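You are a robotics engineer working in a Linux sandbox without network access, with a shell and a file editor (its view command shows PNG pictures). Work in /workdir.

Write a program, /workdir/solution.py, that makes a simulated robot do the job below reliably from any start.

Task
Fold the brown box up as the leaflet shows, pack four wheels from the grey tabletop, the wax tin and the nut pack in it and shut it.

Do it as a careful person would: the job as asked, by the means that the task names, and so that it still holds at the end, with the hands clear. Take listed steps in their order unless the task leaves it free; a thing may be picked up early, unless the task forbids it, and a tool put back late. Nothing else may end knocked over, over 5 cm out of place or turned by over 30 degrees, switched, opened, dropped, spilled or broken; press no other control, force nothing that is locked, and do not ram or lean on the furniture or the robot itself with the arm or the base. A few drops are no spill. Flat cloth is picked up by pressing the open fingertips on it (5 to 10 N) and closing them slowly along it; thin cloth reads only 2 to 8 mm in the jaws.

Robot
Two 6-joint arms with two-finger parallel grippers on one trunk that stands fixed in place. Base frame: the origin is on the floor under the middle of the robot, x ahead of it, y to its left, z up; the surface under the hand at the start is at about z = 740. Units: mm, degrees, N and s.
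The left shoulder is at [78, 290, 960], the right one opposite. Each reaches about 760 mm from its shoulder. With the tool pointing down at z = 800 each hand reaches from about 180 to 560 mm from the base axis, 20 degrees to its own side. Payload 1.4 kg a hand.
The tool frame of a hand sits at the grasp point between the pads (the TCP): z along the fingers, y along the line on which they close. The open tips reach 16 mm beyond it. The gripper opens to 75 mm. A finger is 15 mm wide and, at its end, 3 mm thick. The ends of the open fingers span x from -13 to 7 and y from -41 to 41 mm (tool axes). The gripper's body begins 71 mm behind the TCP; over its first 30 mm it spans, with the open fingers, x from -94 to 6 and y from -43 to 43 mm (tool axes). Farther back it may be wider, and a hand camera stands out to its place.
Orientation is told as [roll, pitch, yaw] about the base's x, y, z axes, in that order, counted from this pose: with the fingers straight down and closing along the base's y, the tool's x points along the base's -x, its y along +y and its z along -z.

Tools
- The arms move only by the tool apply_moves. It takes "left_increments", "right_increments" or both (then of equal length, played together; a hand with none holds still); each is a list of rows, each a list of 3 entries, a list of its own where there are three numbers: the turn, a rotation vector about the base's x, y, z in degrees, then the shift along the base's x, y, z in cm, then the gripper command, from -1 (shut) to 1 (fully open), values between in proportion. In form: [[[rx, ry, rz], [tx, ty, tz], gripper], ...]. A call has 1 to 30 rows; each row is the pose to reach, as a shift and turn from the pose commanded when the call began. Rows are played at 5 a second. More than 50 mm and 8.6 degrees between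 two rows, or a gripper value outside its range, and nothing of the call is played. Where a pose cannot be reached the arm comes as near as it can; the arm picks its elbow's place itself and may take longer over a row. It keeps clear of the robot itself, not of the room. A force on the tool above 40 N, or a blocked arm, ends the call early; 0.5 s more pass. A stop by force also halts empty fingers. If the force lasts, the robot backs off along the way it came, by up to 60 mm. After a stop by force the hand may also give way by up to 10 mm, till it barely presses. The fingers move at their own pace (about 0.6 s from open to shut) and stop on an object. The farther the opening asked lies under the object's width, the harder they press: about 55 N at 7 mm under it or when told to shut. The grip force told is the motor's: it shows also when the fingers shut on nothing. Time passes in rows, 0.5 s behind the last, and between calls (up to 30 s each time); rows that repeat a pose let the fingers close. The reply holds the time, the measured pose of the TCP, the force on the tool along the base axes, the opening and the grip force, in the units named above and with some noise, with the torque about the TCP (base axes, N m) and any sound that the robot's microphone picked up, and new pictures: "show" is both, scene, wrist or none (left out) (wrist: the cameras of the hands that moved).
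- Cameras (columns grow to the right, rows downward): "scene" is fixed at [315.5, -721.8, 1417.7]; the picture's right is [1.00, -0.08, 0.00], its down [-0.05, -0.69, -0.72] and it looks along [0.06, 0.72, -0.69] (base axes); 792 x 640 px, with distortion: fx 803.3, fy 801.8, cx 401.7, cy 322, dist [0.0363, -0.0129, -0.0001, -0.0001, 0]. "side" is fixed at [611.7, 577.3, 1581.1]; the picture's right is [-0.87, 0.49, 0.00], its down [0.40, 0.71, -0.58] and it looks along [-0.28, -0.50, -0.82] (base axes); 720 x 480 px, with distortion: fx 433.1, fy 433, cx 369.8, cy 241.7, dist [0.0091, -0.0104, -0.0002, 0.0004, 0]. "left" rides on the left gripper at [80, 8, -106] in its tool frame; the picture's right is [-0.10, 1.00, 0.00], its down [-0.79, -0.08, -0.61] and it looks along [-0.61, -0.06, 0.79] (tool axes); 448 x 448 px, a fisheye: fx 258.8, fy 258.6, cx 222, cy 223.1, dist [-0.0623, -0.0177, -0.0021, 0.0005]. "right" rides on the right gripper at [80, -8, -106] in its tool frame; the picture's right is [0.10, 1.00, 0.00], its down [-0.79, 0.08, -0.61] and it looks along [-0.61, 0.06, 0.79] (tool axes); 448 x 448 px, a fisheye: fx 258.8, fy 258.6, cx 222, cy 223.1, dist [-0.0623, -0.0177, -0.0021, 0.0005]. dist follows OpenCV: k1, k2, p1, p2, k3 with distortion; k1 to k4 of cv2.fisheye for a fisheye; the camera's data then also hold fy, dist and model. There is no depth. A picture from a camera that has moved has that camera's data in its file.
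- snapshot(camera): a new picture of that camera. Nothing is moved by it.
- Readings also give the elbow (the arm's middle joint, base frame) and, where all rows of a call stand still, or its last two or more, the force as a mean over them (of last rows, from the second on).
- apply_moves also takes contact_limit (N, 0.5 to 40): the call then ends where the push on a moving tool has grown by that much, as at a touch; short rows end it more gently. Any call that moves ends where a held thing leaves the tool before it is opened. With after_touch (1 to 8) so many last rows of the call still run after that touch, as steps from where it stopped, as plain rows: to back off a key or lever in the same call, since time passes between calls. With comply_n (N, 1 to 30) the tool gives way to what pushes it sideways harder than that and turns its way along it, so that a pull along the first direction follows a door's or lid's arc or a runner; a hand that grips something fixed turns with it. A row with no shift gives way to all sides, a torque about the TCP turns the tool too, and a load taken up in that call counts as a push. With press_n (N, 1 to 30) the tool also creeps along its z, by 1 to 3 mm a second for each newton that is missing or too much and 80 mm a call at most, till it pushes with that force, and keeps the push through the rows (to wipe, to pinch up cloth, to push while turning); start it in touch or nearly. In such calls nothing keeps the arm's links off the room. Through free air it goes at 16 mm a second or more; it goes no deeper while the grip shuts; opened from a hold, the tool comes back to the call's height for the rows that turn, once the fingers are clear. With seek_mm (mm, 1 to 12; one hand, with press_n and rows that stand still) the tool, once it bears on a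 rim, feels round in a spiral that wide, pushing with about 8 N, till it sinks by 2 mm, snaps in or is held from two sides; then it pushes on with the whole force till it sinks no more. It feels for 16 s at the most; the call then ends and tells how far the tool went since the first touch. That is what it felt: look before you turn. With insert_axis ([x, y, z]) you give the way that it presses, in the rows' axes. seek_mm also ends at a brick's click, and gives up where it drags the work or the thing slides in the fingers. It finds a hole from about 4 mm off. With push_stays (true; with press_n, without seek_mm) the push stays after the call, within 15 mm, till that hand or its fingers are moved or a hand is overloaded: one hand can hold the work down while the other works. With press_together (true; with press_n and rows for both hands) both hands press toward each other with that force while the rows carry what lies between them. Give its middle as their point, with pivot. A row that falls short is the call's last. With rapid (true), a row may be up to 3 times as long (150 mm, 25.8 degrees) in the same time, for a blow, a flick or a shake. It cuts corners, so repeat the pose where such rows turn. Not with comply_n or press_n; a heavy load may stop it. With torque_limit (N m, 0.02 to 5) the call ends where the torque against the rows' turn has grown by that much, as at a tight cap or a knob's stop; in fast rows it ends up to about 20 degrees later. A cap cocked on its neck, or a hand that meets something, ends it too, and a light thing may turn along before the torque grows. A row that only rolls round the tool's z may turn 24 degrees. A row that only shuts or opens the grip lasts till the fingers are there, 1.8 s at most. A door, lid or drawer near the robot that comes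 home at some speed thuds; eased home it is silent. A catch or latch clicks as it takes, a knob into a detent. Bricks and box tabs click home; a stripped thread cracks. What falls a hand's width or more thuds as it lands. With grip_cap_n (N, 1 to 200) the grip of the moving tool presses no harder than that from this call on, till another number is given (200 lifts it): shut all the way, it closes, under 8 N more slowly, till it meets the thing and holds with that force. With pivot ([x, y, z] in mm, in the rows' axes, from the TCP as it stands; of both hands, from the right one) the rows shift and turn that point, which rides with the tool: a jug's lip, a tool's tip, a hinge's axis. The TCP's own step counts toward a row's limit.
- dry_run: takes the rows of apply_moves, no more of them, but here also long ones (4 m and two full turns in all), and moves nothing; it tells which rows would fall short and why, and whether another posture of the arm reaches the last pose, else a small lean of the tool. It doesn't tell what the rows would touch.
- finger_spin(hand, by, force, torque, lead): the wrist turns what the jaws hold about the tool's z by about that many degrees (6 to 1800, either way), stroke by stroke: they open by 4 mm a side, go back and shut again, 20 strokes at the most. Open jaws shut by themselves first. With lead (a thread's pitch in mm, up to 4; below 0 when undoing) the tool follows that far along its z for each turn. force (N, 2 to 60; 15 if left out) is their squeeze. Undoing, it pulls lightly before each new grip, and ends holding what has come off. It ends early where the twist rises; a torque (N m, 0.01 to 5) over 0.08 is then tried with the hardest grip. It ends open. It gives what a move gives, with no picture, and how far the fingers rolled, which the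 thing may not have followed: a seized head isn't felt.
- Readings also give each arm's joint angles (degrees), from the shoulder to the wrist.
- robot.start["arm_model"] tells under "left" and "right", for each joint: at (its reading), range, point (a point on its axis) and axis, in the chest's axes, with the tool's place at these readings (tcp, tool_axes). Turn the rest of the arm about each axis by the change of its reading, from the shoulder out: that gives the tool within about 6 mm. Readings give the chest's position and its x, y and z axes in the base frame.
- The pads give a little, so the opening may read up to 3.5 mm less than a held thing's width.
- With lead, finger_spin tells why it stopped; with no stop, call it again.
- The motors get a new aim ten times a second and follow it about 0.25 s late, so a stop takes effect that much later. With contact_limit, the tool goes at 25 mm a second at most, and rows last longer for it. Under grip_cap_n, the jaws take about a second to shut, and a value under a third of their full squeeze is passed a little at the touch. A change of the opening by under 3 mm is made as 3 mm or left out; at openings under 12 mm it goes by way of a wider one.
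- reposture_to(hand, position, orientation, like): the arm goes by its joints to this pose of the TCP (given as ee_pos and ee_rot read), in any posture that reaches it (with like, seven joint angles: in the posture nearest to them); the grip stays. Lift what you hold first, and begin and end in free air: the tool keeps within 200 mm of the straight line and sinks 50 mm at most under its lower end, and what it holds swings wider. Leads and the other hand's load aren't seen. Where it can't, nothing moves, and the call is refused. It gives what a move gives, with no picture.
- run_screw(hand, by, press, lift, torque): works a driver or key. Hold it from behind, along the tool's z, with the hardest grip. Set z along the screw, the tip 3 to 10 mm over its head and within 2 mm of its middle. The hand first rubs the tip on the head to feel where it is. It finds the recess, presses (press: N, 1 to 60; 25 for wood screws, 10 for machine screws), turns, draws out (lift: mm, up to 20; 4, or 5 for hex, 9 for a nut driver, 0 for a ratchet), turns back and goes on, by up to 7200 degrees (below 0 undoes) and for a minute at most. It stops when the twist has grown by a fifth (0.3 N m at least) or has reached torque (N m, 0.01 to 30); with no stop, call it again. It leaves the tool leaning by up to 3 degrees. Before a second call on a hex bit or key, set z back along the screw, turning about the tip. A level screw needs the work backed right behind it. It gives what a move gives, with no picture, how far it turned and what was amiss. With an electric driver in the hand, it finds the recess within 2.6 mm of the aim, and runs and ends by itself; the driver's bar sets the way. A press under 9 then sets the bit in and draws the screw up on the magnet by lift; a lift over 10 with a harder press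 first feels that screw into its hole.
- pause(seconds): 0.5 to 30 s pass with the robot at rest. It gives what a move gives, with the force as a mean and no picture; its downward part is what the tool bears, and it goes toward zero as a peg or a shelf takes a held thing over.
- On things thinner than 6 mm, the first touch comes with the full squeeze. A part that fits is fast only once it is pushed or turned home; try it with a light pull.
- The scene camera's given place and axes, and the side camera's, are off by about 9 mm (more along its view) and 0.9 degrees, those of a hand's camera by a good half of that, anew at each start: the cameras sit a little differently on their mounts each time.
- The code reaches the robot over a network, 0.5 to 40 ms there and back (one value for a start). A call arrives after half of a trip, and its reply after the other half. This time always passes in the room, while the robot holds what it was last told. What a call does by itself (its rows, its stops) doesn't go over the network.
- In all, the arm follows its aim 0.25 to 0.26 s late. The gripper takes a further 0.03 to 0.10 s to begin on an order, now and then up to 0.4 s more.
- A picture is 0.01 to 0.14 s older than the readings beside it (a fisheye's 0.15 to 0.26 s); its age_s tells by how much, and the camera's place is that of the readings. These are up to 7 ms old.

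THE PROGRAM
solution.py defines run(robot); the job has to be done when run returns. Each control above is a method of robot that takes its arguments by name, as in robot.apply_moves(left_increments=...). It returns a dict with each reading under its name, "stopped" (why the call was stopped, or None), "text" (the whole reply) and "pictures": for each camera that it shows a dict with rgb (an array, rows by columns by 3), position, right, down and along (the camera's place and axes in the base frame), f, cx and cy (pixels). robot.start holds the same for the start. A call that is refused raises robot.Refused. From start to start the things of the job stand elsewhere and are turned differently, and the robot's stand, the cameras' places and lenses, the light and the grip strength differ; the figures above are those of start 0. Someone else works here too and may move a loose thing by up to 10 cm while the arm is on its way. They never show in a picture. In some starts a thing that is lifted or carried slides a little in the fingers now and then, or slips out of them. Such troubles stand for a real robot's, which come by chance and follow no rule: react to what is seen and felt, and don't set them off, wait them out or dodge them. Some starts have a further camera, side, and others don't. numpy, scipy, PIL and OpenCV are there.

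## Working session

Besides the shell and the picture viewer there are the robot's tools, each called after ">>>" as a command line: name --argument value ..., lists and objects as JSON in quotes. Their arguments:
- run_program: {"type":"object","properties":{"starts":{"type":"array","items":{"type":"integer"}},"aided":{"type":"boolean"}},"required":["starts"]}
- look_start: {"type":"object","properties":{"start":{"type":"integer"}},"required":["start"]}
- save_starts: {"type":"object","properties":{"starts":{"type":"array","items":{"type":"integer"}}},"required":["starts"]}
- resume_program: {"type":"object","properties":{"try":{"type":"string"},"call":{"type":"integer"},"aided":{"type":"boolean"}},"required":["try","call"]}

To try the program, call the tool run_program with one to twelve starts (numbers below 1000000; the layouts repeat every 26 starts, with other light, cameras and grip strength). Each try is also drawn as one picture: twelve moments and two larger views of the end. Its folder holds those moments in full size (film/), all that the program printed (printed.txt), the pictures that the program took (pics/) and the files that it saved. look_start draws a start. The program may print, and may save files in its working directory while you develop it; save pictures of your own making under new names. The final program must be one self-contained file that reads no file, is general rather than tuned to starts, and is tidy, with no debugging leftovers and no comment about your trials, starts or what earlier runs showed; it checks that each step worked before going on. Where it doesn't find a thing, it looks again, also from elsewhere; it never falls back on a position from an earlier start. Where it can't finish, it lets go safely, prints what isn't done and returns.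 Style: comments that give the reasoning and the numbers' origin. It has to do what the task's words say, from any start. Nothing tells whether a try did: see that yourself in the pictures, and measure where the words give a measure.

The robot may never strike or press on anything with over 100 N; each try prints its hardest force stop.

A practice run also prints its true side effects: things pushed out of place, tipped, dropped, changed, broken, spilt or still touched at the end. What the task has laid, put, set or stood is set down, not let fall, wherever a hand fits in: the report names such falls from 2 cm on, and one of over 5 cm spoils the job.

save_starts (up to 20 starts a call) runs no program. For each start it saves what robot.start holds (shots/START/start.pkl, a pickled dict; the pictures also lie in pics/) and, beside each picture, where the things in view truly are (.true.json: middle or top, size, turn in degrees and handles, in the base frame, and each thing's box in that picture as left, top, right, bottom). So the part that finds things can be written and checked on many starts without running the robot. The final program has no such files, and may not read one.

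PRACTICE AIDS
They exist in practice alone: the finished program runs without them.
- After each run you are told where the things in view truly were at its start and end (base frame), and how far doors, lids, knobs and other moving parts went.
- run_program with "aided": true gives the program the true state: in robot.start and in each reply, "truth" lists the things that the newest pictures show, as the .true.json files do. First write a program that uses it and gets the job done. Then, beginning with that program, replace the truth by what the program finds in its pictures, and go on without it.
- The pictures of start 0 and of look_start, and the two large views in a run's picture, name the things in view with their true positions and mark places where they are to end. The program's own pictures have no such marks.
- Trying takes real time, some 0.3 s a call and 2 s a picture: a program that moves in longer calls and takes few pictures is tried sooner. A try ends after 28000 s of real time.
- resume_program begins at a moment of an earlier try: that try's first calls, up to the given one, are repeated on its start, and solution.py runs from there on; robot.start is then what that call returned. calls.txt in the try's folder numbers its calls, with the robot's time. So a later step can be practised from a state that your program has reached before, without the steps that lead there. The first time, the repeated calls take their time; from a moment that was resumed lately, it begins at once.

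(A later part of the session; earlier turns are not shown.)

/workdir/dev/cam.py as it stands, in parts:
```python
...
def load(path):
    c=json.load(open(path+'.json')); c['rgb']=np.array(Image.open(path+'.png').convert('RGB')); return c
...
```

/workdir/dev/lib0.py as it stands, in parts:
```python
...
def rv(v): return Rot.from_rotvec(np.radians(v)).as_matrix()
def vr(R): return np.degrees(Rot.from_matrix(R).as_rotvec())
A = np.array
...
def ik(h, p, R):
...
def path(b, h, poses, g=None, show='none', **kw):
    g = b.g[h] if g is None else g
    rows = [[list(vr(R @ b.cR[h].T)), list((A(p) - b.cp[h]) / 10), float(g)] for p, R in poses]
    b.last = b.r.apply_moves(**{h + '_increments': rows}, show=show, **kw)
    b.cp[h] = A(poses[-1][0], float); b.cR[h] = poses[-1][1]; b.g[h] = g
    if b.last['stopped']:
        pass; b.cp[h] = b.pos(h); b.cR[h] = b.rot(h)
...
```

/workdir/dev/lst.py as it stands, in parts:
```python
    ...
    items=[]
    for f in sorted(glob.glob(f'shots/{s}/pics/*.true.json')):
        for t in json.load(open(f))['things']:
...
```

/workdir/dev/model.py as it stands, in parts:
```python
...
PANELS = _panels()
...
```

```bash
cd /workdir && ls dev runs | head -80 && cat dev/lib0.py
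```

```text
dev:
avg.py
blank.npy
cam.py
e1.py
fing.py
fit1.py
fit2.py
fit_012_start2.pkl
fit_012_start24.pkl
kin.py
l3.png
lib0.py
lst.py
model.py
mont.py
sheet0.png
sheet1.png
sheet2.png
side0.png
v.png
v2.png
vis.py

runs:
003_start0
004_start0
005_start0
006_start24
007_start24
008_start24
009_start24
010_start24
011_start24
012_start2
012_start24
import numpy as np, cv2, json, pickle, time
from scipy.spatial.transform import Rotation as Rot
from PIL import Image
np.set_printoptions(precision=1, suppress=True, linewidth=200)
R0 = np.diag([-1.0, 1.0, -1.0])
def rpy2R(r): return Rot.from_euler('xyz', r, degrees=True).as_matrix() @ R0
def R2rpy(R): return Rot.from_matrix(R @ R0.T).as_euler('xyz', degrees=True)
def rv(v): return Rot.from_rotvec(np.radians(v)).as_matrix()
def vr(R): return np.degrees(Rot.from_matrix(R).as_rotvec())
A = np.array
class Bot:
    def __init__(s, robot):
        s.r = robot; s.last = robot.start
        s.cp = {h: s.pos(h) for h in ('left', 'right')}
        s.cR = {h: s.rot(h) for h in ('left', 'right')}
        s.g = {h: s.last[h + '_opening'] / 37.5 - 1 for h in ('left', 'right')}
    def pos(s, h): return A(s.last[h + '_ee_pos'], float)
    def rot(s, h): return rpy2R(s.last[h + '_ee_rot'])
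    def F(s, h): return A(s.last[h + '_ft_force'], float)
    def go(s, h, p=None, R=None, g=None, v=30, w=7, hold=0, show='none', **kw):
        p = s.cp[h] if p is None else A(p, float)
        R = s.cR[h] if R is None else R
        g = s.g[h] if g is None else g
        d = p - s.cp[h]; t = vr(R @ s.cR[h].T)
        n = int(max(1, np.ceil(np.linalg.norm(d) / v), np.ceil(np.linalg.norm(t) / w)))
        assert n + hold <= 30, n
        rows = [[list(t * min(1, (i + 1) / n)), list(d / 10 * min(1, (i + 1) / n)), float(np.clip(g,-1,1))] for i in range(n + hold)]
        s.last = s.r.apply_moves(**{h + '_increments': rows}, show=show, **kw)
        s.cp[h] = p; s.cR[h] = R; s.g[h] = g
        if s.last['stopped']:
            pass
            s.cp[h] = s.pos(h); s.cR[h] = s.rot(h)
        return s.last
    def rep(s, h, tag=''):
        print(tag, h, 't', s.last['time'], 'cmd', s.cp[h], 'err', s.pos(h) - s.cp[h], 'rerr', vr(s.rot(h) @ s.cR[h].T), 'F', s.F(h), 'open', s.last[h + '_opening'], 'q', A(s.last[h+'_joint angles']))
LIM = A([[-148, 173], [-88, 118], [2, 175], [-88, 88], [2, 178], [-118, 118]], float)
def ik(h, p, R):
    sg = 1 if h == 'left' else -1
    W = A(p, float) - R @ A([44, 0, 166.3]) - A([60, 300 * sg, 960])
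    az = np.arctan2(W[1], W[0]); er = A([np.cos(az), np.sin(az), 0]); et = A([-er[1], er[0], 0]); ez = A([0, 0, 1.])
    z = R[:, 2]
    side = np.arcsin(np.clip(z @ et, -1, 1)); pitch = np.arctan2(-z @ ez, z @ er)
    d = np.cos(pitch) * er - np.sin(pitch) * ez
    J5 = W - 74 * d
    r, hh = J5 @ er - 20, J5[2]
    L1, L2, off = 264., np.hypot(245, 60), np.arctan2(60, 245)
    D = np.hypot(r, hh)
    if D > L1 + L2: return None
    a = np.arctan2(hh, r) + np.arccos((L1 * L1 + D * D - L2 * L2) / (2 * L1 * D))
    f = np.arctan2(hh - L1 * np.sin(a), r - L1 * np.cos(a)) - off
    q2 = 90 - np.degrees(a); q4 = 90 - np.degrees(f) - q2; q5 = np.degrees(pitch + f)
    x0 = np.cross(et, d)
    roll = np.degrees(np.arctan2(np.cross(x0, R[:, 0]) @ z, x0 @ R[:, 0]))
    return A([-sg * np.degrees(az), q2, q4, q5, 90 + sg * np.degrees(side), -sg * roll])
def margin(h, p, R):
    q = ik(h, p, R)
    return -99 if q is None else min((q - LIM[:, 0]).min(), (LIM[:, 1] - q).min())
def frame(z, x):
    z = A(z, float) / np.linalg.norm(z); x = A(x, float); x = x - z * (x @ z); x /= np.linalg.norm(x)
    return np.stack([x, np.cross(z, x), z], 1)
def Rz(a): return rv([0, 0, a])
class T:
    """truth memory"""
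    def __init__(s): s.ang = {}; s.box = None
    def up(s, r):
        now = {}
        for t in r.get('truth', []):
            if t['name'] == 'brown box': s.box = t; now['box'] = (t['centre'], t['yaw'], t['tilt'])
            elif 'now' in t: now[t['name'][10:]] = t['now']
        s.ang.update(now)
        return now
def path(b, h, poses, g=None, show='none', **kw):
    g = b.g[h] if g is None else g
    rows = [[list(vr(R @ b.cR[h].T)), list((A(p) - b.cp[h]) / 10), float(g)] for p, R in poses]
    b.last = b.r.apply_moves(**{h + '_increments': rows}, show=show, **kw)
    b.cp[h] = A(poses[-1][0], float); b.cR[h] = poses[-1][1]; b.g[h] = g
    if b.last['stopped']:
        pass; b.cp[h] = b.pos(h); b.cR[h] = b.rot(h)
def G(mm): return mm / 37.5 - 1
LOG = []
def log(b):
    d = {k: v for k, v in b.last.items() if k not in ('pictures', 'text')}
    d['cp'] = dict(b.cp); d['cR'] = dict(b.cR); LOG.append(d)
    pickle.dump(LOG, open('log.pkl', 'wb'))
def fk(h, q):
    sg = 1 if h == 'left' else -1
    P = A([[60, 300 * sg, 960], [80, 300 * sg, 960], [80, 300 * sg, 1224], [325, 300 * sg, 1284], [325, 300 * sg, 1210], [325, 300 * sg, 1210]], float)
    X = A([[0, 0, -sg], [0, 1, 0], [0, 1, 0], [0, 1, 0], [sg, 0, 0], [0, 0, sg]], float)
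    d = A(q, float) - [0, 0, 90, 90, 90, 0]
    R = np.eye(3); t = np.zeros(3); pts = []; axs = []
    for i in range(6):
        p = R @ P[i] + t; a = R @ X[i]; pts.append(p); axs.append(a)
        Ri = rv(a * d[i]); R = Ri @ R; t = Ri @ (t - p) + p
    return R @ A([281, 300 * sg, 1043.7]) + t, R @ R0, A(pts), A(axs)
```

```bash
cd /workdir && cat dev/model.py dev/vis.py dev/fit1.py dev/mont.py dev/e1.py
```

```text
from vis import *
from scipy.ndimage import map_coordinates
THICK = 3.0
def _panels():
    out = {}
    def add(name, parent, pivot, axis, poly):
        out[name] = dict(parent=parent, pivot=A([*pivot, THICK / 2]), axis=A([*axis, 0.0]), poly=A(poly, float))
    def both(half): return half + [(x, -y) for x, y in half[::-1]]
    add('base', None, (0, 0), (0, 0), both([(-81.5, 111.5), (81.5, 111.5)]))
    add('front', 'base', (-81.5, 0), (0, 1), both([(-131.5, 111.5), (-81.5, 111.5)]))
    add('rim', 'front', (-131.5, 0), (0, 1), both([(-138, 108.7), (-131.5, 109)]))
    add('inner', 'rim', (-138, 0), (0, 1), both([(-185.8, 105), (-138, 108.7)]))
    add('back', 'base', (81.5, 0), (0, -1), both([(81.5, 111.5), (131.3, 111.5)]))
    add('lid', 'back', (131.3, 0), (0, -1), both([(131.3, 108.3), (284.5, 108.3)]))
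    add('flap', 'lid', (285, 0), (0, -1), both([(284.5, 103.2), (325.3, 91)]))
    for n, s in (('L', 1), ('R', -1)):
        def m(p): return [(x, s * y) for x, y in p]
        add('side' + n, 'base', (0, s * 111.5), (s, 0), m([(-78.5, 111.5), (-78.5, 161), (78.5, 161), (78.5, 111.5)]))
        add('fear' + n, 'side' + n, (-78.3, 0), (0, 1), m([(-78.5, 114.3), (-139, 114.3), (-139, 149), (-119, 159), (-78.5, 159)]))
        add('bear' + n, 'side' + n, (78.3, 0), (0, -1), m([(78.5, 114.3), (134.2, 114.3), (134.2, 149), (114.2, 159), (78.5, 159)]))
        add('wing' + n, 'lid', (0, s * 107), (s, 0), m([(137.5, 108.3), (144, 122.5), (153, 132), (181, 148.3), (262, 148.3), (277.5, 108.3)]))
    for p in out.values():
        q = p['poly']; r = np.roll(q, -1, 0)
        if (q[:, 0] * r[:, 1] - q[:, 1] * r[:, 0]).sum() < 0: p['poly'] = q = q[::-1]; r = np.roll(q, -1, 0)
        d = (r - q) / np.linalg.norm(r - q, axis=1)[:, None]
        p['normals'] = np.stack([d[:, 1], -d[:, 0]], 1); p['offsets'] = (p['normals'] * q).sum(1)
    return out
PANELS = _panels()
NAMES = list(PANELS)
def panel_frames(ang):
    F = {'base': (np.eye(3), np.zeros(3))}
    for n in NAMES[1:]:
        p = PANELS[n]; R, t = F[p['parent']]; H = rv(p['axis'] * ang.get(n, 0.0))
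        F[n] = (R @ H, R @ (p['pivot'] - H @ p['pivot']) + t)
    return F
def _samples(step=6):
    S = []
    for i, n in enumerate(NAMES):
        q = PANELS[n]['poly']
        for a, b, nr in zip(q, np.roll(q, -1, 0), PANELS[n]['normals']):
            L = np.linalg.norm(b - a); k = int(round((L - 4) / step))
            for t in (np.arange(k) + .5) / max(k, 1): S.append([i, *(a + (b - a) * (2 + t * (L - 4)) / L), *nr])
    return A(S)
SAMPLES = _samples()
def first_hit(F, eye, pts):
    """panel that the ray from eye through each point meets first (-1: none) and how far along (1 = the point)"""
    best = np.full(len(pts), np.inf); who = np.full(len(pts), -1)
    for i, n in enumerate(NAMES):
        R, t = F[n]; e = (eye - t) @ R; d = (pts - eye) @ R
        for z in (0, THICK):
            s = (z - e[2]) / np.where(np.abs(d[:, 2]) < 1e-9, 1e-9, d[:, 2])
            xy = e[:2] + d[:, :2] * s[:, None]
            ok = (s > 0) & (s < best) & (xy @ PANELS[n]['normals'].T <= PANELS[n]['offsets'] + 0.3).all(1)
            best[ok] = s[ok]; who[ok] = i
    return who, best
def edge_points(F, eye):
    """visible outline samples in the box frame: panel, point, tangent, outward, kind (-1 against the background, else the panel behind)"""
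    idx = SAMPLES[:, 0].astype(int)
    Rs = A([F[n][0] for n in NAMES])[idx]; ts = A([F[n][1] for n in NAMES])[idx]
    up = np.einsum('ij,ij->i', eye - ts, Rs[:, :, 2]) > THICK / 2
    flat = np.c_[SAMPLES[:, 1:3], up * THICK]
    P = np.einsum('ijk,ik->ij', Rs, flat) + ts
    N = np.einsum('ijk,ik->ij', Rs[:, :, :2], SAMPLES[:, 3:5]); Tn = np.cross(Rs[:, :, 2], N)
    view = P - eye; dist = np.linalg.norm(view, axis=1); view /= dist[:, None]
    out = np.cross(Tn, view); out /= np.linalg.norm(out, axis=1)[:, None] + 1e-9
    facing = np.einsum('ij,ij->i', out, N); out *= np.sign(facing)[:, None]
    inside, _ = first_hit(F, eye, P - 1.5 * out); outside, s = first_hit(F, eye, P + 4.5 * out)
    keep = (inside == idx) & (np.abs(facing) > .15) & (outside != idx) & ((outside < 0) | (s * dist > dist + 8))
    return idx[keep], flat[keep], P[keep], Tn[keep], out[keep], outside[keep]
import numpy as np, cv2
from scipy.spatial.transform import Rotation as Rot
A = np.array
def rv(v): return Rot.from_rotvec(np.radians(v)).as_matrix()
def project(c, Q):
    """camera-frame points -> pixels"""
    k = c['dist']
    if c['model'] == 'fisheye':
        r = np.hypot(Q[..., 0], Q[..., 1]) + 1e-9; th = np.arctan2(r, Q[..., 2]); t2 = np.minimum(th * th, 2.0)
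        d = th * (1 + t2 * (k[0] + t2 * (k[1] + t2 * (k[2] + t2 * k[3])))) / r
        x, y = Q[..., 0] * d, Q[..., 1] * d
    else:
        z = np.maximum(Q[..., 2], 1)
        x, y = Q[..., 0] / z, Q[..., 1] / z; r2 = np.minimum(x * x + y * y, 2)
        s = 1 + r2 * (k[0] + r2 * (k[1] + r2 * k[4]))
        x, y = x * s + 2 * k[2] * x * y + k[3] * (r2 + 2 * x * x), y * s + k[2] * (r2 + 2 * y * y) + 2 * k[3] * x * y
    return np.stack([c['f'] * x + c['cx'], c['fy'] * y + c['cy']], -1)
def cam_pose(c):
    U, _, V = np.linalg.svd(A([c['right'], c['down'], c['along']], float).T)
    return A(c['position'], float), U @ V
import sys; sys.path.insert(0,'dev')
from model import *
from lib0 import fk, rpy2R, vr, ik
import pickle
from PIL import Image
from scipy.optimize import least_squares
np.set_printoptions(precision=1, suppress=True, linewidth=200)
def fit(c,o,Q):
    p,R=cam_pose(c); F=panel_frames({})
    im=c['rgb'].astype(np.float32);f=cv2.GaussianBlur(im[...,0]-1.1*im[...,2],(0,0),0.7); lum=cv2.GaussianBlur(im.mean(2),(0,0),.7)
    x=np.zeros(6); tcp=p+R[:,2]*140
    def pose(x): 
        D=rv(x[3:]); return tcp+x[:3]+D@(p-tcp), D@R
    def pr(x,P):
        a,b=pose(x); return project(c,(P@Q.T+o-a)@b)
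    for rad in (30,20,12,6,4,3,3):
        idx,flat,P,Tn,N,kind=edge_points(F,(pose(x)[0]-o)@Q)
        u=pr(x,P);m=(kind<0)&(np.hypot(*(u-[c['cx'],c['cy']]).T)<235)&(u>4).all(1)&(u<443).all(1)
        P,Tn,N,u=P[m],Tn[m],N[m],u[m]
        n=pr(x,P+N)-u;t=pr(x,P+Tn)-u;t/=np.linalg.norm(t,axis=1)[:,None];n-=t*(n*t).sum(1)[:,None];n/=np.linalg.norm(n,axis=1)[:,None]
        ss=np.arange(-rad-4,rad+4.1,.25);U=u[:,None]+n[:,None]*ss[None,:,None]
        v=map_coordinates(f,[U[...,1],U[...,0]],order=1,mode='nearest');l=map_coordinates(lum,[U[...,1],U[...,0]],order=1,mode='nearest')
        g=(v[:,14:-18]-v[:,18:-14])*(l[:,32:]>75);k=g.argmax(1);ok=g.max(1)>8
        tgt=u+n*ss[16:-16][k][:,None]
        r=least_squares(lambda x:np.r_[((pr(x,P)-tgt)*n).sum(1)[ok],x/[8,8,8,4,4,4]*0.5],x,loss='cauchy',f_scale=max(.5,rad/6));x=r.x
    res=r.fun[:-6]; inl=np.abs(res)<1
    return x,pose(x),inl.sum(),len(P),res[inl].std(),u,np.linalg.inv(r.jac.T@r.jac)
if __name__=='__main__':
  for run in ('012_start24','012_start2'):
    truth,data=pickle.load(open(f'runs/{run}/cal.pkl','rb'))
    tb=[t for t in truth if t['name']=='brown box'][0];Q=rv([0,0,tb['yaw']+90]);o=A(tb['centre'][:2]+[740.])
    out=[];ims=[]
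    for h,r,c,cp,cR in data:
        x,(p,R),ni,n,sd,u,C=fit(c,o,Q)
        out.append((h,r,c,p,R,ni,C,cp,cR,x))
        if run.endswith('24') and len(out)%3==0: print(h,x,ni,n,round(sd,2),np.sqrt(np.diag(C)),np.delete(r[h+'_joint angles'],2))
        im=c['rgb'].copy()
        for a in u: cv2.circle(im,tuple(np.round(a).astype(int)),0,(0,255,0),-1)
        ims.append(im)
    pickle.dump(out,open(f'dev/fit_{run}.pkl','wb'))
    Image.fromarray(np.vstack([np.hstack(ims[0:4]),np.hstack(ims[22:26])])).save('dev/v.png')
import sys,glob,os
from PIL import Image, ImageDraw
# mont.py run cols scale item[:crop] ...
run=sorted(glob.glob('runs/%s*'%sys.argv[1]))[-1]; cols=int(sys.argv[2]); w=int(sys.argv[3])
ims=[]
crop=None
for it in sys.argv[4:]:
    if it.startswith('c='):
        crop=tuple(map(int,it[2:].split(','))) if len(it)>2 else None; continue
    fs=sorted(glob.glob(run+'/pics/'+it+'.png') or glob.glob(run+'/'+it+'.png'))
    for f in fs:
        im=Image.open(f).convert('RGB')
        if crop: im=im.crop(crop)
        im=im.resize((w,int(im.height*w/im.width)),Image.LANCZOS)
        ImageDraw.Draw(im).text((3,3),os.path.basename(f)[:-4],fill=(255,255,0)); ims.append(im)
h=max(i.height for i in ims); rows=(len(ims)+cols-1)//cols
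W=Image.new('RGB',(cols*w,rows*h))
for i,im in enumerate(ims): W.paste(im,(i%cols*w,i//cols*h))
W.save('dev/v.png'); print(W.size)
def run(robot):
    b = Bot(robot); tr = T(); tr.up(robot.start)
    rng = np.random.default_rng(1)
    c = A(tr.box['centre']); c[2] = 740
    data = []
    def keep(h):
        data.append((h, {k: v for k, v in b.last.items() if k not in ('pictures', 'text')}, b.last['pictures'][h], b.cp[h], b.cR[h]))
    for h, o, sg in (('right', 'left', -1), ('left', 'right', 1)):
        b.go(o, [300, -sg * 450, 960], R0, v=40)
        n = 0
        while n < 22:
            p = c + rng.uniform([-20, -110, 90], [150, 110, 170]) + [0, sg * 60, 0]
            R = rv([0, 0, rng.uniform(-70, 70)]) @ rv([-sg * rng.uniform(-15, 45), rng.uniform(-30, 20), 0]) @ R0
            W = p - R @ A([44, 0, 166]); cam = p + R @ A([90, 0, -110])
            if margin(h, p, R) < 8 or cam[0] < 220 or W[0] < 260: continue
            if min(margin(h, b.cp[h] + (p - b.cp[h]) * t, rv(vr(R @ b.cR[h].T) * t) @ b.cR[h]) for t in np.linspace(.1, 1, 10)) < 2: continue
            b.go(h, p, R, g=rng.choice([-1, 0, 1]), hold=3, v=40, show='wrist'); keep(h); n += 1
    pickle.dump((robot.start['truth'], data), open('cal.pkl', 'wb'))
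```

View /workdir/start0/pics/000_scene.png

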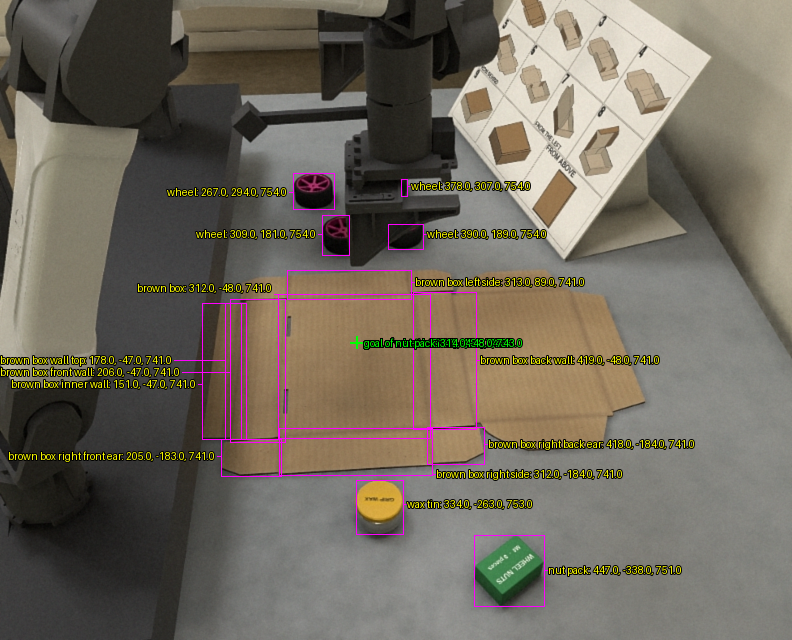

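```bash
cd /workdir && python3 -c "
from PIL import Image
a=[Image.open('shots/24/pics/'+f).convert('RGB') for f in sorted(__import__('os').listdir('shots/24/pics')) if f.endswith('.png')]
print([i.size for i in a])
W=Image.new('RGB',(1512,1088))
W.paste(a[2],(0,0));W.paste(a[3],(792,0));W.paste(a[0],(0,640));W.paste(a[1],(448,640));W.save('dev/v.png')
"; cat shots/24/pics/000_scene.true.json | head -c 2500
```

```text
[(448, 448), (448, 448), (792, 640), (720, 480)]
{"time_s": 0.0, "things": [{"name": "brown box", "centre": [340.0, -43.0, 742.0], "size": [223.0, 163.0, 3.0], "yaw": -83.0, "tilt": 0, "foot_top_z": [740.0, 743.0], "box": [331, 312, 491, 448]}, {"name": "wheel", "centre": [318.0, 181.0, 754.0], "size": [57.0, 57.0, 27.0], "yaw": -80.0, "tilt": 0, "foot_top_z": [740.0, 767.0], "box": [450, 263, 485, 296]}, {"name": "brown box inside", "top": [341.0, -42.0, 743.0], "size": [196.0, 126.0], "yaw": -83.0}, {"name": "wheel", "centre": [361.0, 320.0, 754.0], "size": [57.0, 57.0, 27.0], "yaw": -74.0, "tilt": 0, "foot_top_z": [740.0, 767.0], "box": [506, 229, 540, 260]}, {"name": "wheel", "centre": [463.0, 341.0, 754.0], "size": [57.0, 57.0, 27.0], "yaw": -44.0, "tilt": 0, "foot_top_z": [740.0, 767.0], "box": [564, 239, 599, 271]}, {"name": "wheel", "centre": [414.0, 187.0, 754.0], "size": [57.0, 57.0, 27.0], "yaw": -52.0, "tilt": 0, "foot_top_z": [740.0, 767.0], "box": [504, 279, 541, 312]}, {"name": "wax tin", "centre": [570.0, -275.0, 753.0], "size": [45.0, 45.0, 26.0], "yaw": -9.0, "tilt": 0, "foot_top_z": [740.0, 766.0], "box": [476, 552, 519, 602]}, {"name": "nut pack", "centre": [399.0, -339.0, 751.0], "size": [52.0, 36.0, 22.0], "yaw": -177.0, "tilt": 0, "foot_top_z": [740.0, 762.0], "box": [307, 525, 363, 581]}, {"name": "brown box front wall", "centre":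 [234.0, -56.0, 741.0], "moves": "turns", "axis": [-0.12, 0.99, 0.0], "pivot": [259.0, -53.0, 741.0], "now": 0.0, "shut_open": [90.0, 0.0], "box": [299, 303, 394, 411]}, {"name": "brown box wall top", "centre": [206.0, -59.0, 741.0], "moves": "turns", "axis": [-0.12, 0.99, 0.0], "pivot": [210.0, -59.0, 741.0], "now": 0.0, "shut_open": [90.0, 0.0], "box": [296, 304, 366, 399]}, {"name": "brown box inner wall", "centre": [179.0, -62.0, 741.0], "handles": [[163.0, -64.0, 741.0]], "moves": "turns", "axis": [-0.12, 0.99, 0.0], "pivot": [203.0, -59.0, 741.0], "now": 0.0, "shut_open": [90.0, 0.0], "box": [270, 297, 362, 397]}, {"name": "brown box right front ear", "centre": [250.0, -191.0, 742.0], "handles": [[227.0, -189.0, 742.0]], "moves": "turns", "axis": [-0.12, 0.99, 0.0], "pivot": [279.0, -188.0, 742.0], "now": 0.0, "shut_open": [90.0, 0.0], "box": [282, 399, 332, 436]}, {"name": "brown box right side", "centre": [356.0, -178.0, 742.0], "moves": "turns", "axis": [-0.99, -0.12, 0.0], "pivot": [353.0, -153.0, 742.0], "now": -0.0, "shut_open": [90.0, 0.0], "box": [316, 411, 439, 476]}, {"name": "brown box left front ear", "centre": [216.0, 79.0, 742.0], "han
```

View /workdir/dev/v.png

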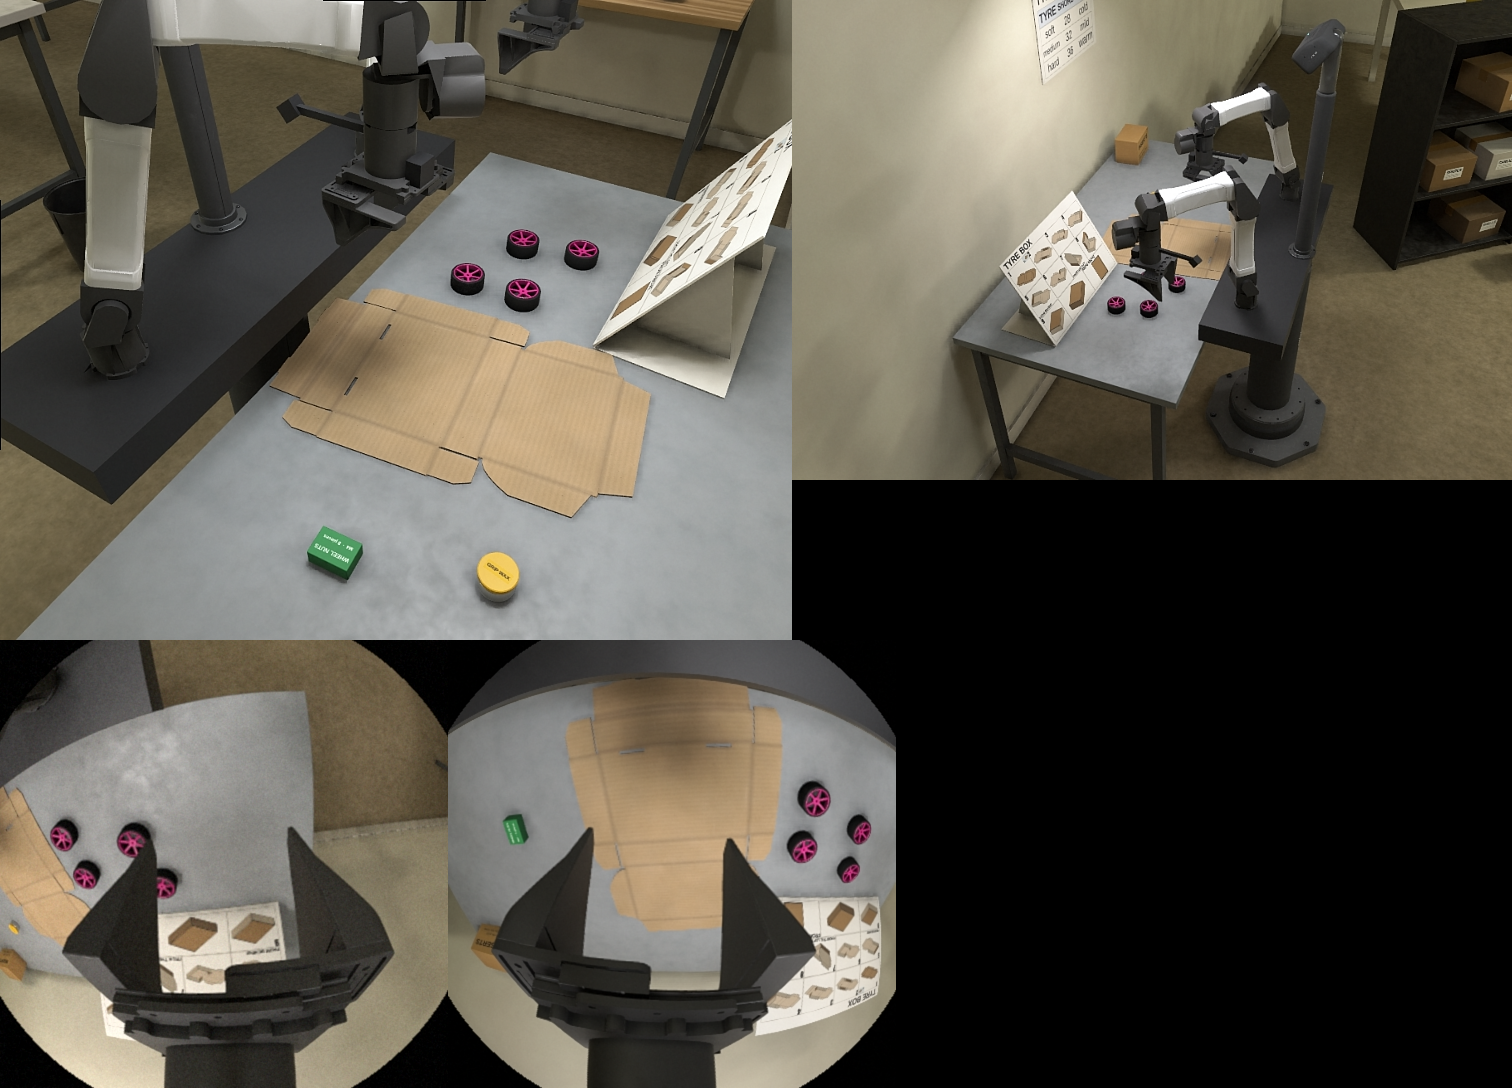

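```bash
cd /workdir && cat dev/fit2.py | head -50; cat dev/fing.py | head -40; cat > dev/lag.py <<'E'
import sys; sys.path.insert(0,'dev')
from lib0 import *
np.set_printoptions(precision=2, suppress=True, linewidth=200)
for run in ('012_start24','012_start2'):
    truth,data=pickle.load(open(f'runs/{run}/cal.pkl','rb'))
    for h in ('right','left'):
        D=[d for d in data if d[0]==h]; E=[];S=[];Q=[]
        for a,b in zip(D,D[1:]):
            qc=ik(h,b[3],b[4]); 
            t=.9; qp=ik(h,a[3]+(b[3]-a[3])*t,rv(vr(b[4]@a[4].T)*t)@a[4])
            q=np.delete(b[1][h+'_joint angles'],2); E.append(q-qc); S.append(qc-qp); Q.append(q)
        E=A(E);S=A(S)
        out=[]
        for j in range(6):
            m=np.abs(S[:,j])>.3
            X=np.c_[np.ones(m.sum()),np.sign(S[m,j])]; c=np.linalg.lstsq(X,E[m,j],rcond=None)[0]
            out.append([c[0],c[1],(E[m,j]-X@c).std()])
        print(run,h,'bias',A(out)[:,0],'fric',A(out)[:,1],'sd',A(out)[:,2])
print({k:(v if k not in('rgb',) else None) for k,v in data[0][2].items()}); print(data[0][1].keys())
E
python3 dev/lag.py
```

```text
import sys; sys.path.insert(0,'dev')
from model import *
from lib0 import fk, rpy2R, vr, ik
import pickle
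from scipy.optimize import least_squares
np.set_printoptions(precision=2, suppress=True, linewidth=220)
def grav(h,q):
    p,R,pts,axs=fk(h,q)
    ms=[(1,1.47,(pts[1]+pts[2])/2),(2,0.98,(pts[2]+pts[3])/2),(3,0.47,(pts[3]+pts[4])/2+np.cross(axs[3],pts[4]-pts[3])*-0.4),(4,0.4,pts[4]),(5,0.7,p+R@A([-40,0,-85]))]
    return A([sum(m*9.81*(axs[j]@np.cross((c-pts[j])/1000,[0,0,-1])) for k,m,c in ms if k>=j) for j in range(6)])
for run in ('012_start24','012_start2'):
  D=pickle.load(open(f'dev/fit_{run}.pkl','rb'))
  for h in ('right','left'):
    d=[e for e in D if e[0]==h and e[5]>60]
    pre=[]
    for _,r,c,p,R,ni,C,cp,cR,x in d:
        tp,tR=A(r[h+'_ee_pos']),rpy2R(r[h+'_ee_rot']); q=ik(h,tp,tR); p0,R0_=cam_pose(c)
        dq=ik(h,cp,cR)-q
        pre.append((q,tR.T@(p0-tp),tR.T@R0_,grav(h,q),p,R,np.linalg.cholesky(np.linalg.inv(C*.25+np.diag([.3,.3,.3,.1,.1,.1])**2)).T,dq))
    def res(x,mode,raw=False):
        out=[]
        for q,mp,mR,g,p,R,W,dq in pre:
            qq=q+x[:6]
            if mode>0: qq=qq+x[15:21]*g
            if mode>1: qq=qq+x[21:27]*np.tanh(g/.1)
            if mode>2: qq=qq+x[27:33]*np.tanh(dq/.2)
            a,b,_,_=fk(h,qq); P=a+b@(mp+x[6:9]); Rc=b@rv(x[9:12])@mR
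            B=rv([0,0,x[14]]); o=A([360,-50,740]); P=B@(P-o)+o+[x[12],x[13],0]; Rc=B@Rc
            e=np.r_[(p+R[:,2]*140)-(P+Rc[:,2]*140),vr(R@Rc.T)]
            out.append(e if raw else W@e)
        if raw: return A(out)
        return np.r_[np.concatenate(out),x/np.r_[[3]*6,[5]*3,[.6]*3,.5,.5,.3,[.3,.3,.3,1.5,1.5,1.5],[.7]*12]]
    for mode in range(4):
        r=least_squares(res,np.zeros(33),args=(mode,),loss='soft_l1')
        e=res(r.x,mode,True)
        print(run,h,mode,len(d),'cost %.0f'%r.cost,'mad',np.median(np.abs(e),0)*1.48)
        if mode in(0,3): print('   off',r.x[:6],'mount',r.x[6:12], *(('\n   flex',r.x[15:21],'lash',r.x[21:27],'dir',r.x[27:]) if mode else ()))
import sys; sys.path.insert(0,'dev')
from model import *
from lib0 import fk, rpy2R, vr, ik
import pickle
from PIL import Image
np.set_printoptions(precision=1, suppress=True, linewidth=220)
MO={('012_start24','right'):[0.2,4.12,1.31,-0.88,-0.67,-0.02],('012_start24','left'):[-2.65,1.28,1.72,-0.13,-0.16,0.06],('012_start2','right'):[-0.97,2.44,6.21,-0.34,-0.29,0.05],('012_start2','left'):[-1.17,5.14,-4.71,-0.74,-0.53,-0.19]}
rows=[]
for (run,h),mo in MO.items():
    D=[e for e in pickle.load(open(f'dev/fit_{run}.pkl','rb')) if e[0]==h and e[1][h+'_opening']>70]
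    _,r,c=D[0][:3]; tp,tR=A(r[h+'_ee_pos']),rpy2R(r[h+'_ee_rot']); p0,R0_=cam_pose(c)
    mp,mR=tR.T@(p0-tp),tR.T@R0_; print(mp.round(2).tolist(),mR.round(3).tolist(),len(D))
    mp=mp+mo[:3]; mR=rv(mo[3:])@mR
    im=np.max([e[2]['rgb'] for e in D],0)
    Y,Z=np.meshgrid(np.arange(-90,90,.2),np.arange(25,-65,-.2))
    m=project(c,(np.stack([Y*0+7,Y,Z],-1)-mp)@mR).astype(np.float32)
    a=cv2.remap(im,m[...,0],m[...,1],cv2.INTER_CUBIC); a=(255*(a/255.)**.6).astype(np.uint8)
    for y in (-37.5,37.5): cv2.line(a,(int((y+90)*5),0),(int((y+90)*5),449),(255,0,0),1)
    for y in range(-90,90,10): cv2.line(a,(int((y+90)*5),0),(int((y+90)*5),10),(0,0,255),1)
    for z in (16,0,-20,-40): cv2.line(a,(0,int((25-z)*5)),(900,int((25-z)*5)),(255,0,0),1)
    rows.append(a)
Image.fromarray(np.vstack([np.hstack(rows[:2]),np.hstack(rows[2:])])).save('dev/v.png')
012_start24 right bias [0.01 0.04 0.04 0.04 0.08 0.07] fric [-0.14 -0.71 -0.44 -0.33 -0.27 -0.4 ] sd [0.1  0.15 0.17 0.22 0.13 0.14]
012_start24 left bias [ 0.   -0.01  0.16 -0.03  0.01 -0.04] fric [-0.15 -0.71 -0.39 -0.2  -0.42 -0.33] sd [0.08 0.11 0.24 0.23 0.15 0.11]
012_start2 right bias [ 0.04  0.04 -0.09  0.25  0.06 -0.06] fric [-0.18 -0.67 -0.55 -0.37 -0.44 -0.31] sd [0.15 0.2  0.24 0.27 0.16 0.16]
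012_start2 left bias [0.02 0.02 0.14 0.07 0.04 0.07] fric [-0.2  -0.69 -0.3  -0.19 -0.26 -0.3 ] sd [0.07 0.23 0.34 0.29 0.14 0.14]
{'position': array([ 428.2, -126.7,  936.3]), 'right': array([-0.93,  0.37,  0.04]), 'down': array([0.28, 0.62, 0.73]), 'along': array([ 0.25,  0.69, -0.68]), 'f': 258.8, 'cx': 222.0, 'cy': 223.1, 'fy': 258.6, 'dist': array([-0.06, -0.02, -0.  ,  0.  ]), 'model': 'fisheye', 'age_s': 0.189, 'rgb': None}
dict_keys(['stopped', 'time', 'left_ee_pos', 'left_ee_rot', 'left_ft_force', 'left_mean force', 'left_wrist_torque', 'left_opening', 'left_grip_force', 'left_joint angles', 'left_elbow', 'right_ee_pos', 'right_ee_rot', 'right_ft_force', 'right_mean force', 'right_wrist_torque', 'right_opening', 'right_grip_force', 'right_joint angles', 'right_elbow', "right joints allow a turn about the tool's z of", 'chest position', 'chest axes', 'truth'])
```

```bash
cd /workdir && cat > dev/lay.py <<'E'
import sys; sys.path.insert(0,'dev')
from model import *
import json,glob
from PIL import Image
ims=[]; allw=[]
for s in range(26):
    T={}
    for f in glob.glob(f'shots/{s}/pics/*.true.json'):
        for t in json.load(open(f))['things']:
            if 'centre' in t and 'moves' not in t: T[(t['name'],tuple(t['centre']))]=t
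    im=np.full((290,220,3),230,np.uint8)
    px=lambda P:np.round(np.c_[(P[:,0]-50)/3.7,(520-P[:,1])/3.7]).astype(np.int32)
    for (n,c),t in T.items():
        if n=='brown box':
            Q=rv([0,0,t['yaw']+90])[:2,:2]
            for p in PANELS.values(): cv2.polylines(im,[px(p['poly']@Q.T+c[:2])],True,(160,110,50))
        else:
            Q=rv([0,0,t['yaw']])[:2,:2]; a,b=A(t['size'][:2])/2
            if n in('wheel','wax tin'): cv2.circle(im,tuple(map(int,px(A([c[:2]]))[0])),int(a/3.7),(200,0,200) if n=='wheel' else (200,160,0),-1)
            else: cv2.polylines(im,[px(A([[a,b],[-a,b],[-a,-b],[a,-b]])@Q.T+c[:2])],True,(0,120,0))
            allw.append((n,*c[:2]))
    cv2.line(im,(0,140),(220,140),(150,150,255));cv2.line(im,(95,0),(95,290),(150,150,255));cv2.rectangle(im,(0,0),(219,289),(0,0,0))
    cv2.putText(im,str(s),(3,15),0,.5,(0,0,0)); ims.append(im)
ims+=[ims[0]*0]*2
Image.fromarray(np.vstack([np.hstack(ims[i:i+7]) for i in range(0,28,7)])).save('dev/v.png')
for n in set(a[0] for a in allw):
    P=A([a[1:] for a in allw if a[0]==n]); print(n,len(P),P.min(0),P.max(0))
E
python3 dev/lay.py; python3 -c "
import pickle
d=pickle.load(open('shots/3/start.pkl','rb'));print(d.keys());print(d['pictures']['left']['right'].tolist(),d['pictures']['left']['position'].tolist())"
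```

```text
wax tin 26 [ 230. -391.] [ 620. -253.]
nut pack 26 [ 277. -422.] [ 640. -179.]
wheel 104 [209.  22.] [587. 416.]
leaflet 1 [707. 354.] [707. 354.]
dict_keys(['stopped', 'text', 'time', 'left_ee_pos', 'left_ee_rot', 'left_ft_force', 'left_wrist_torque', 'left_opening', 'left_grip_force', 'left_joint angles', 'left_elbow', 'right_ee_pos', 'right_ee_rot', 'right_ft_force', 'right_wrist_torque', 'right_opening', 'right_grip_force', 'right_joint angles', 'right_elbow', 'chest position', 'chest axes', 'pictures', 'arm_model'])
[0.1017, 0.9948, 0.0001] [226.6, 144.7, 1107.9]
```

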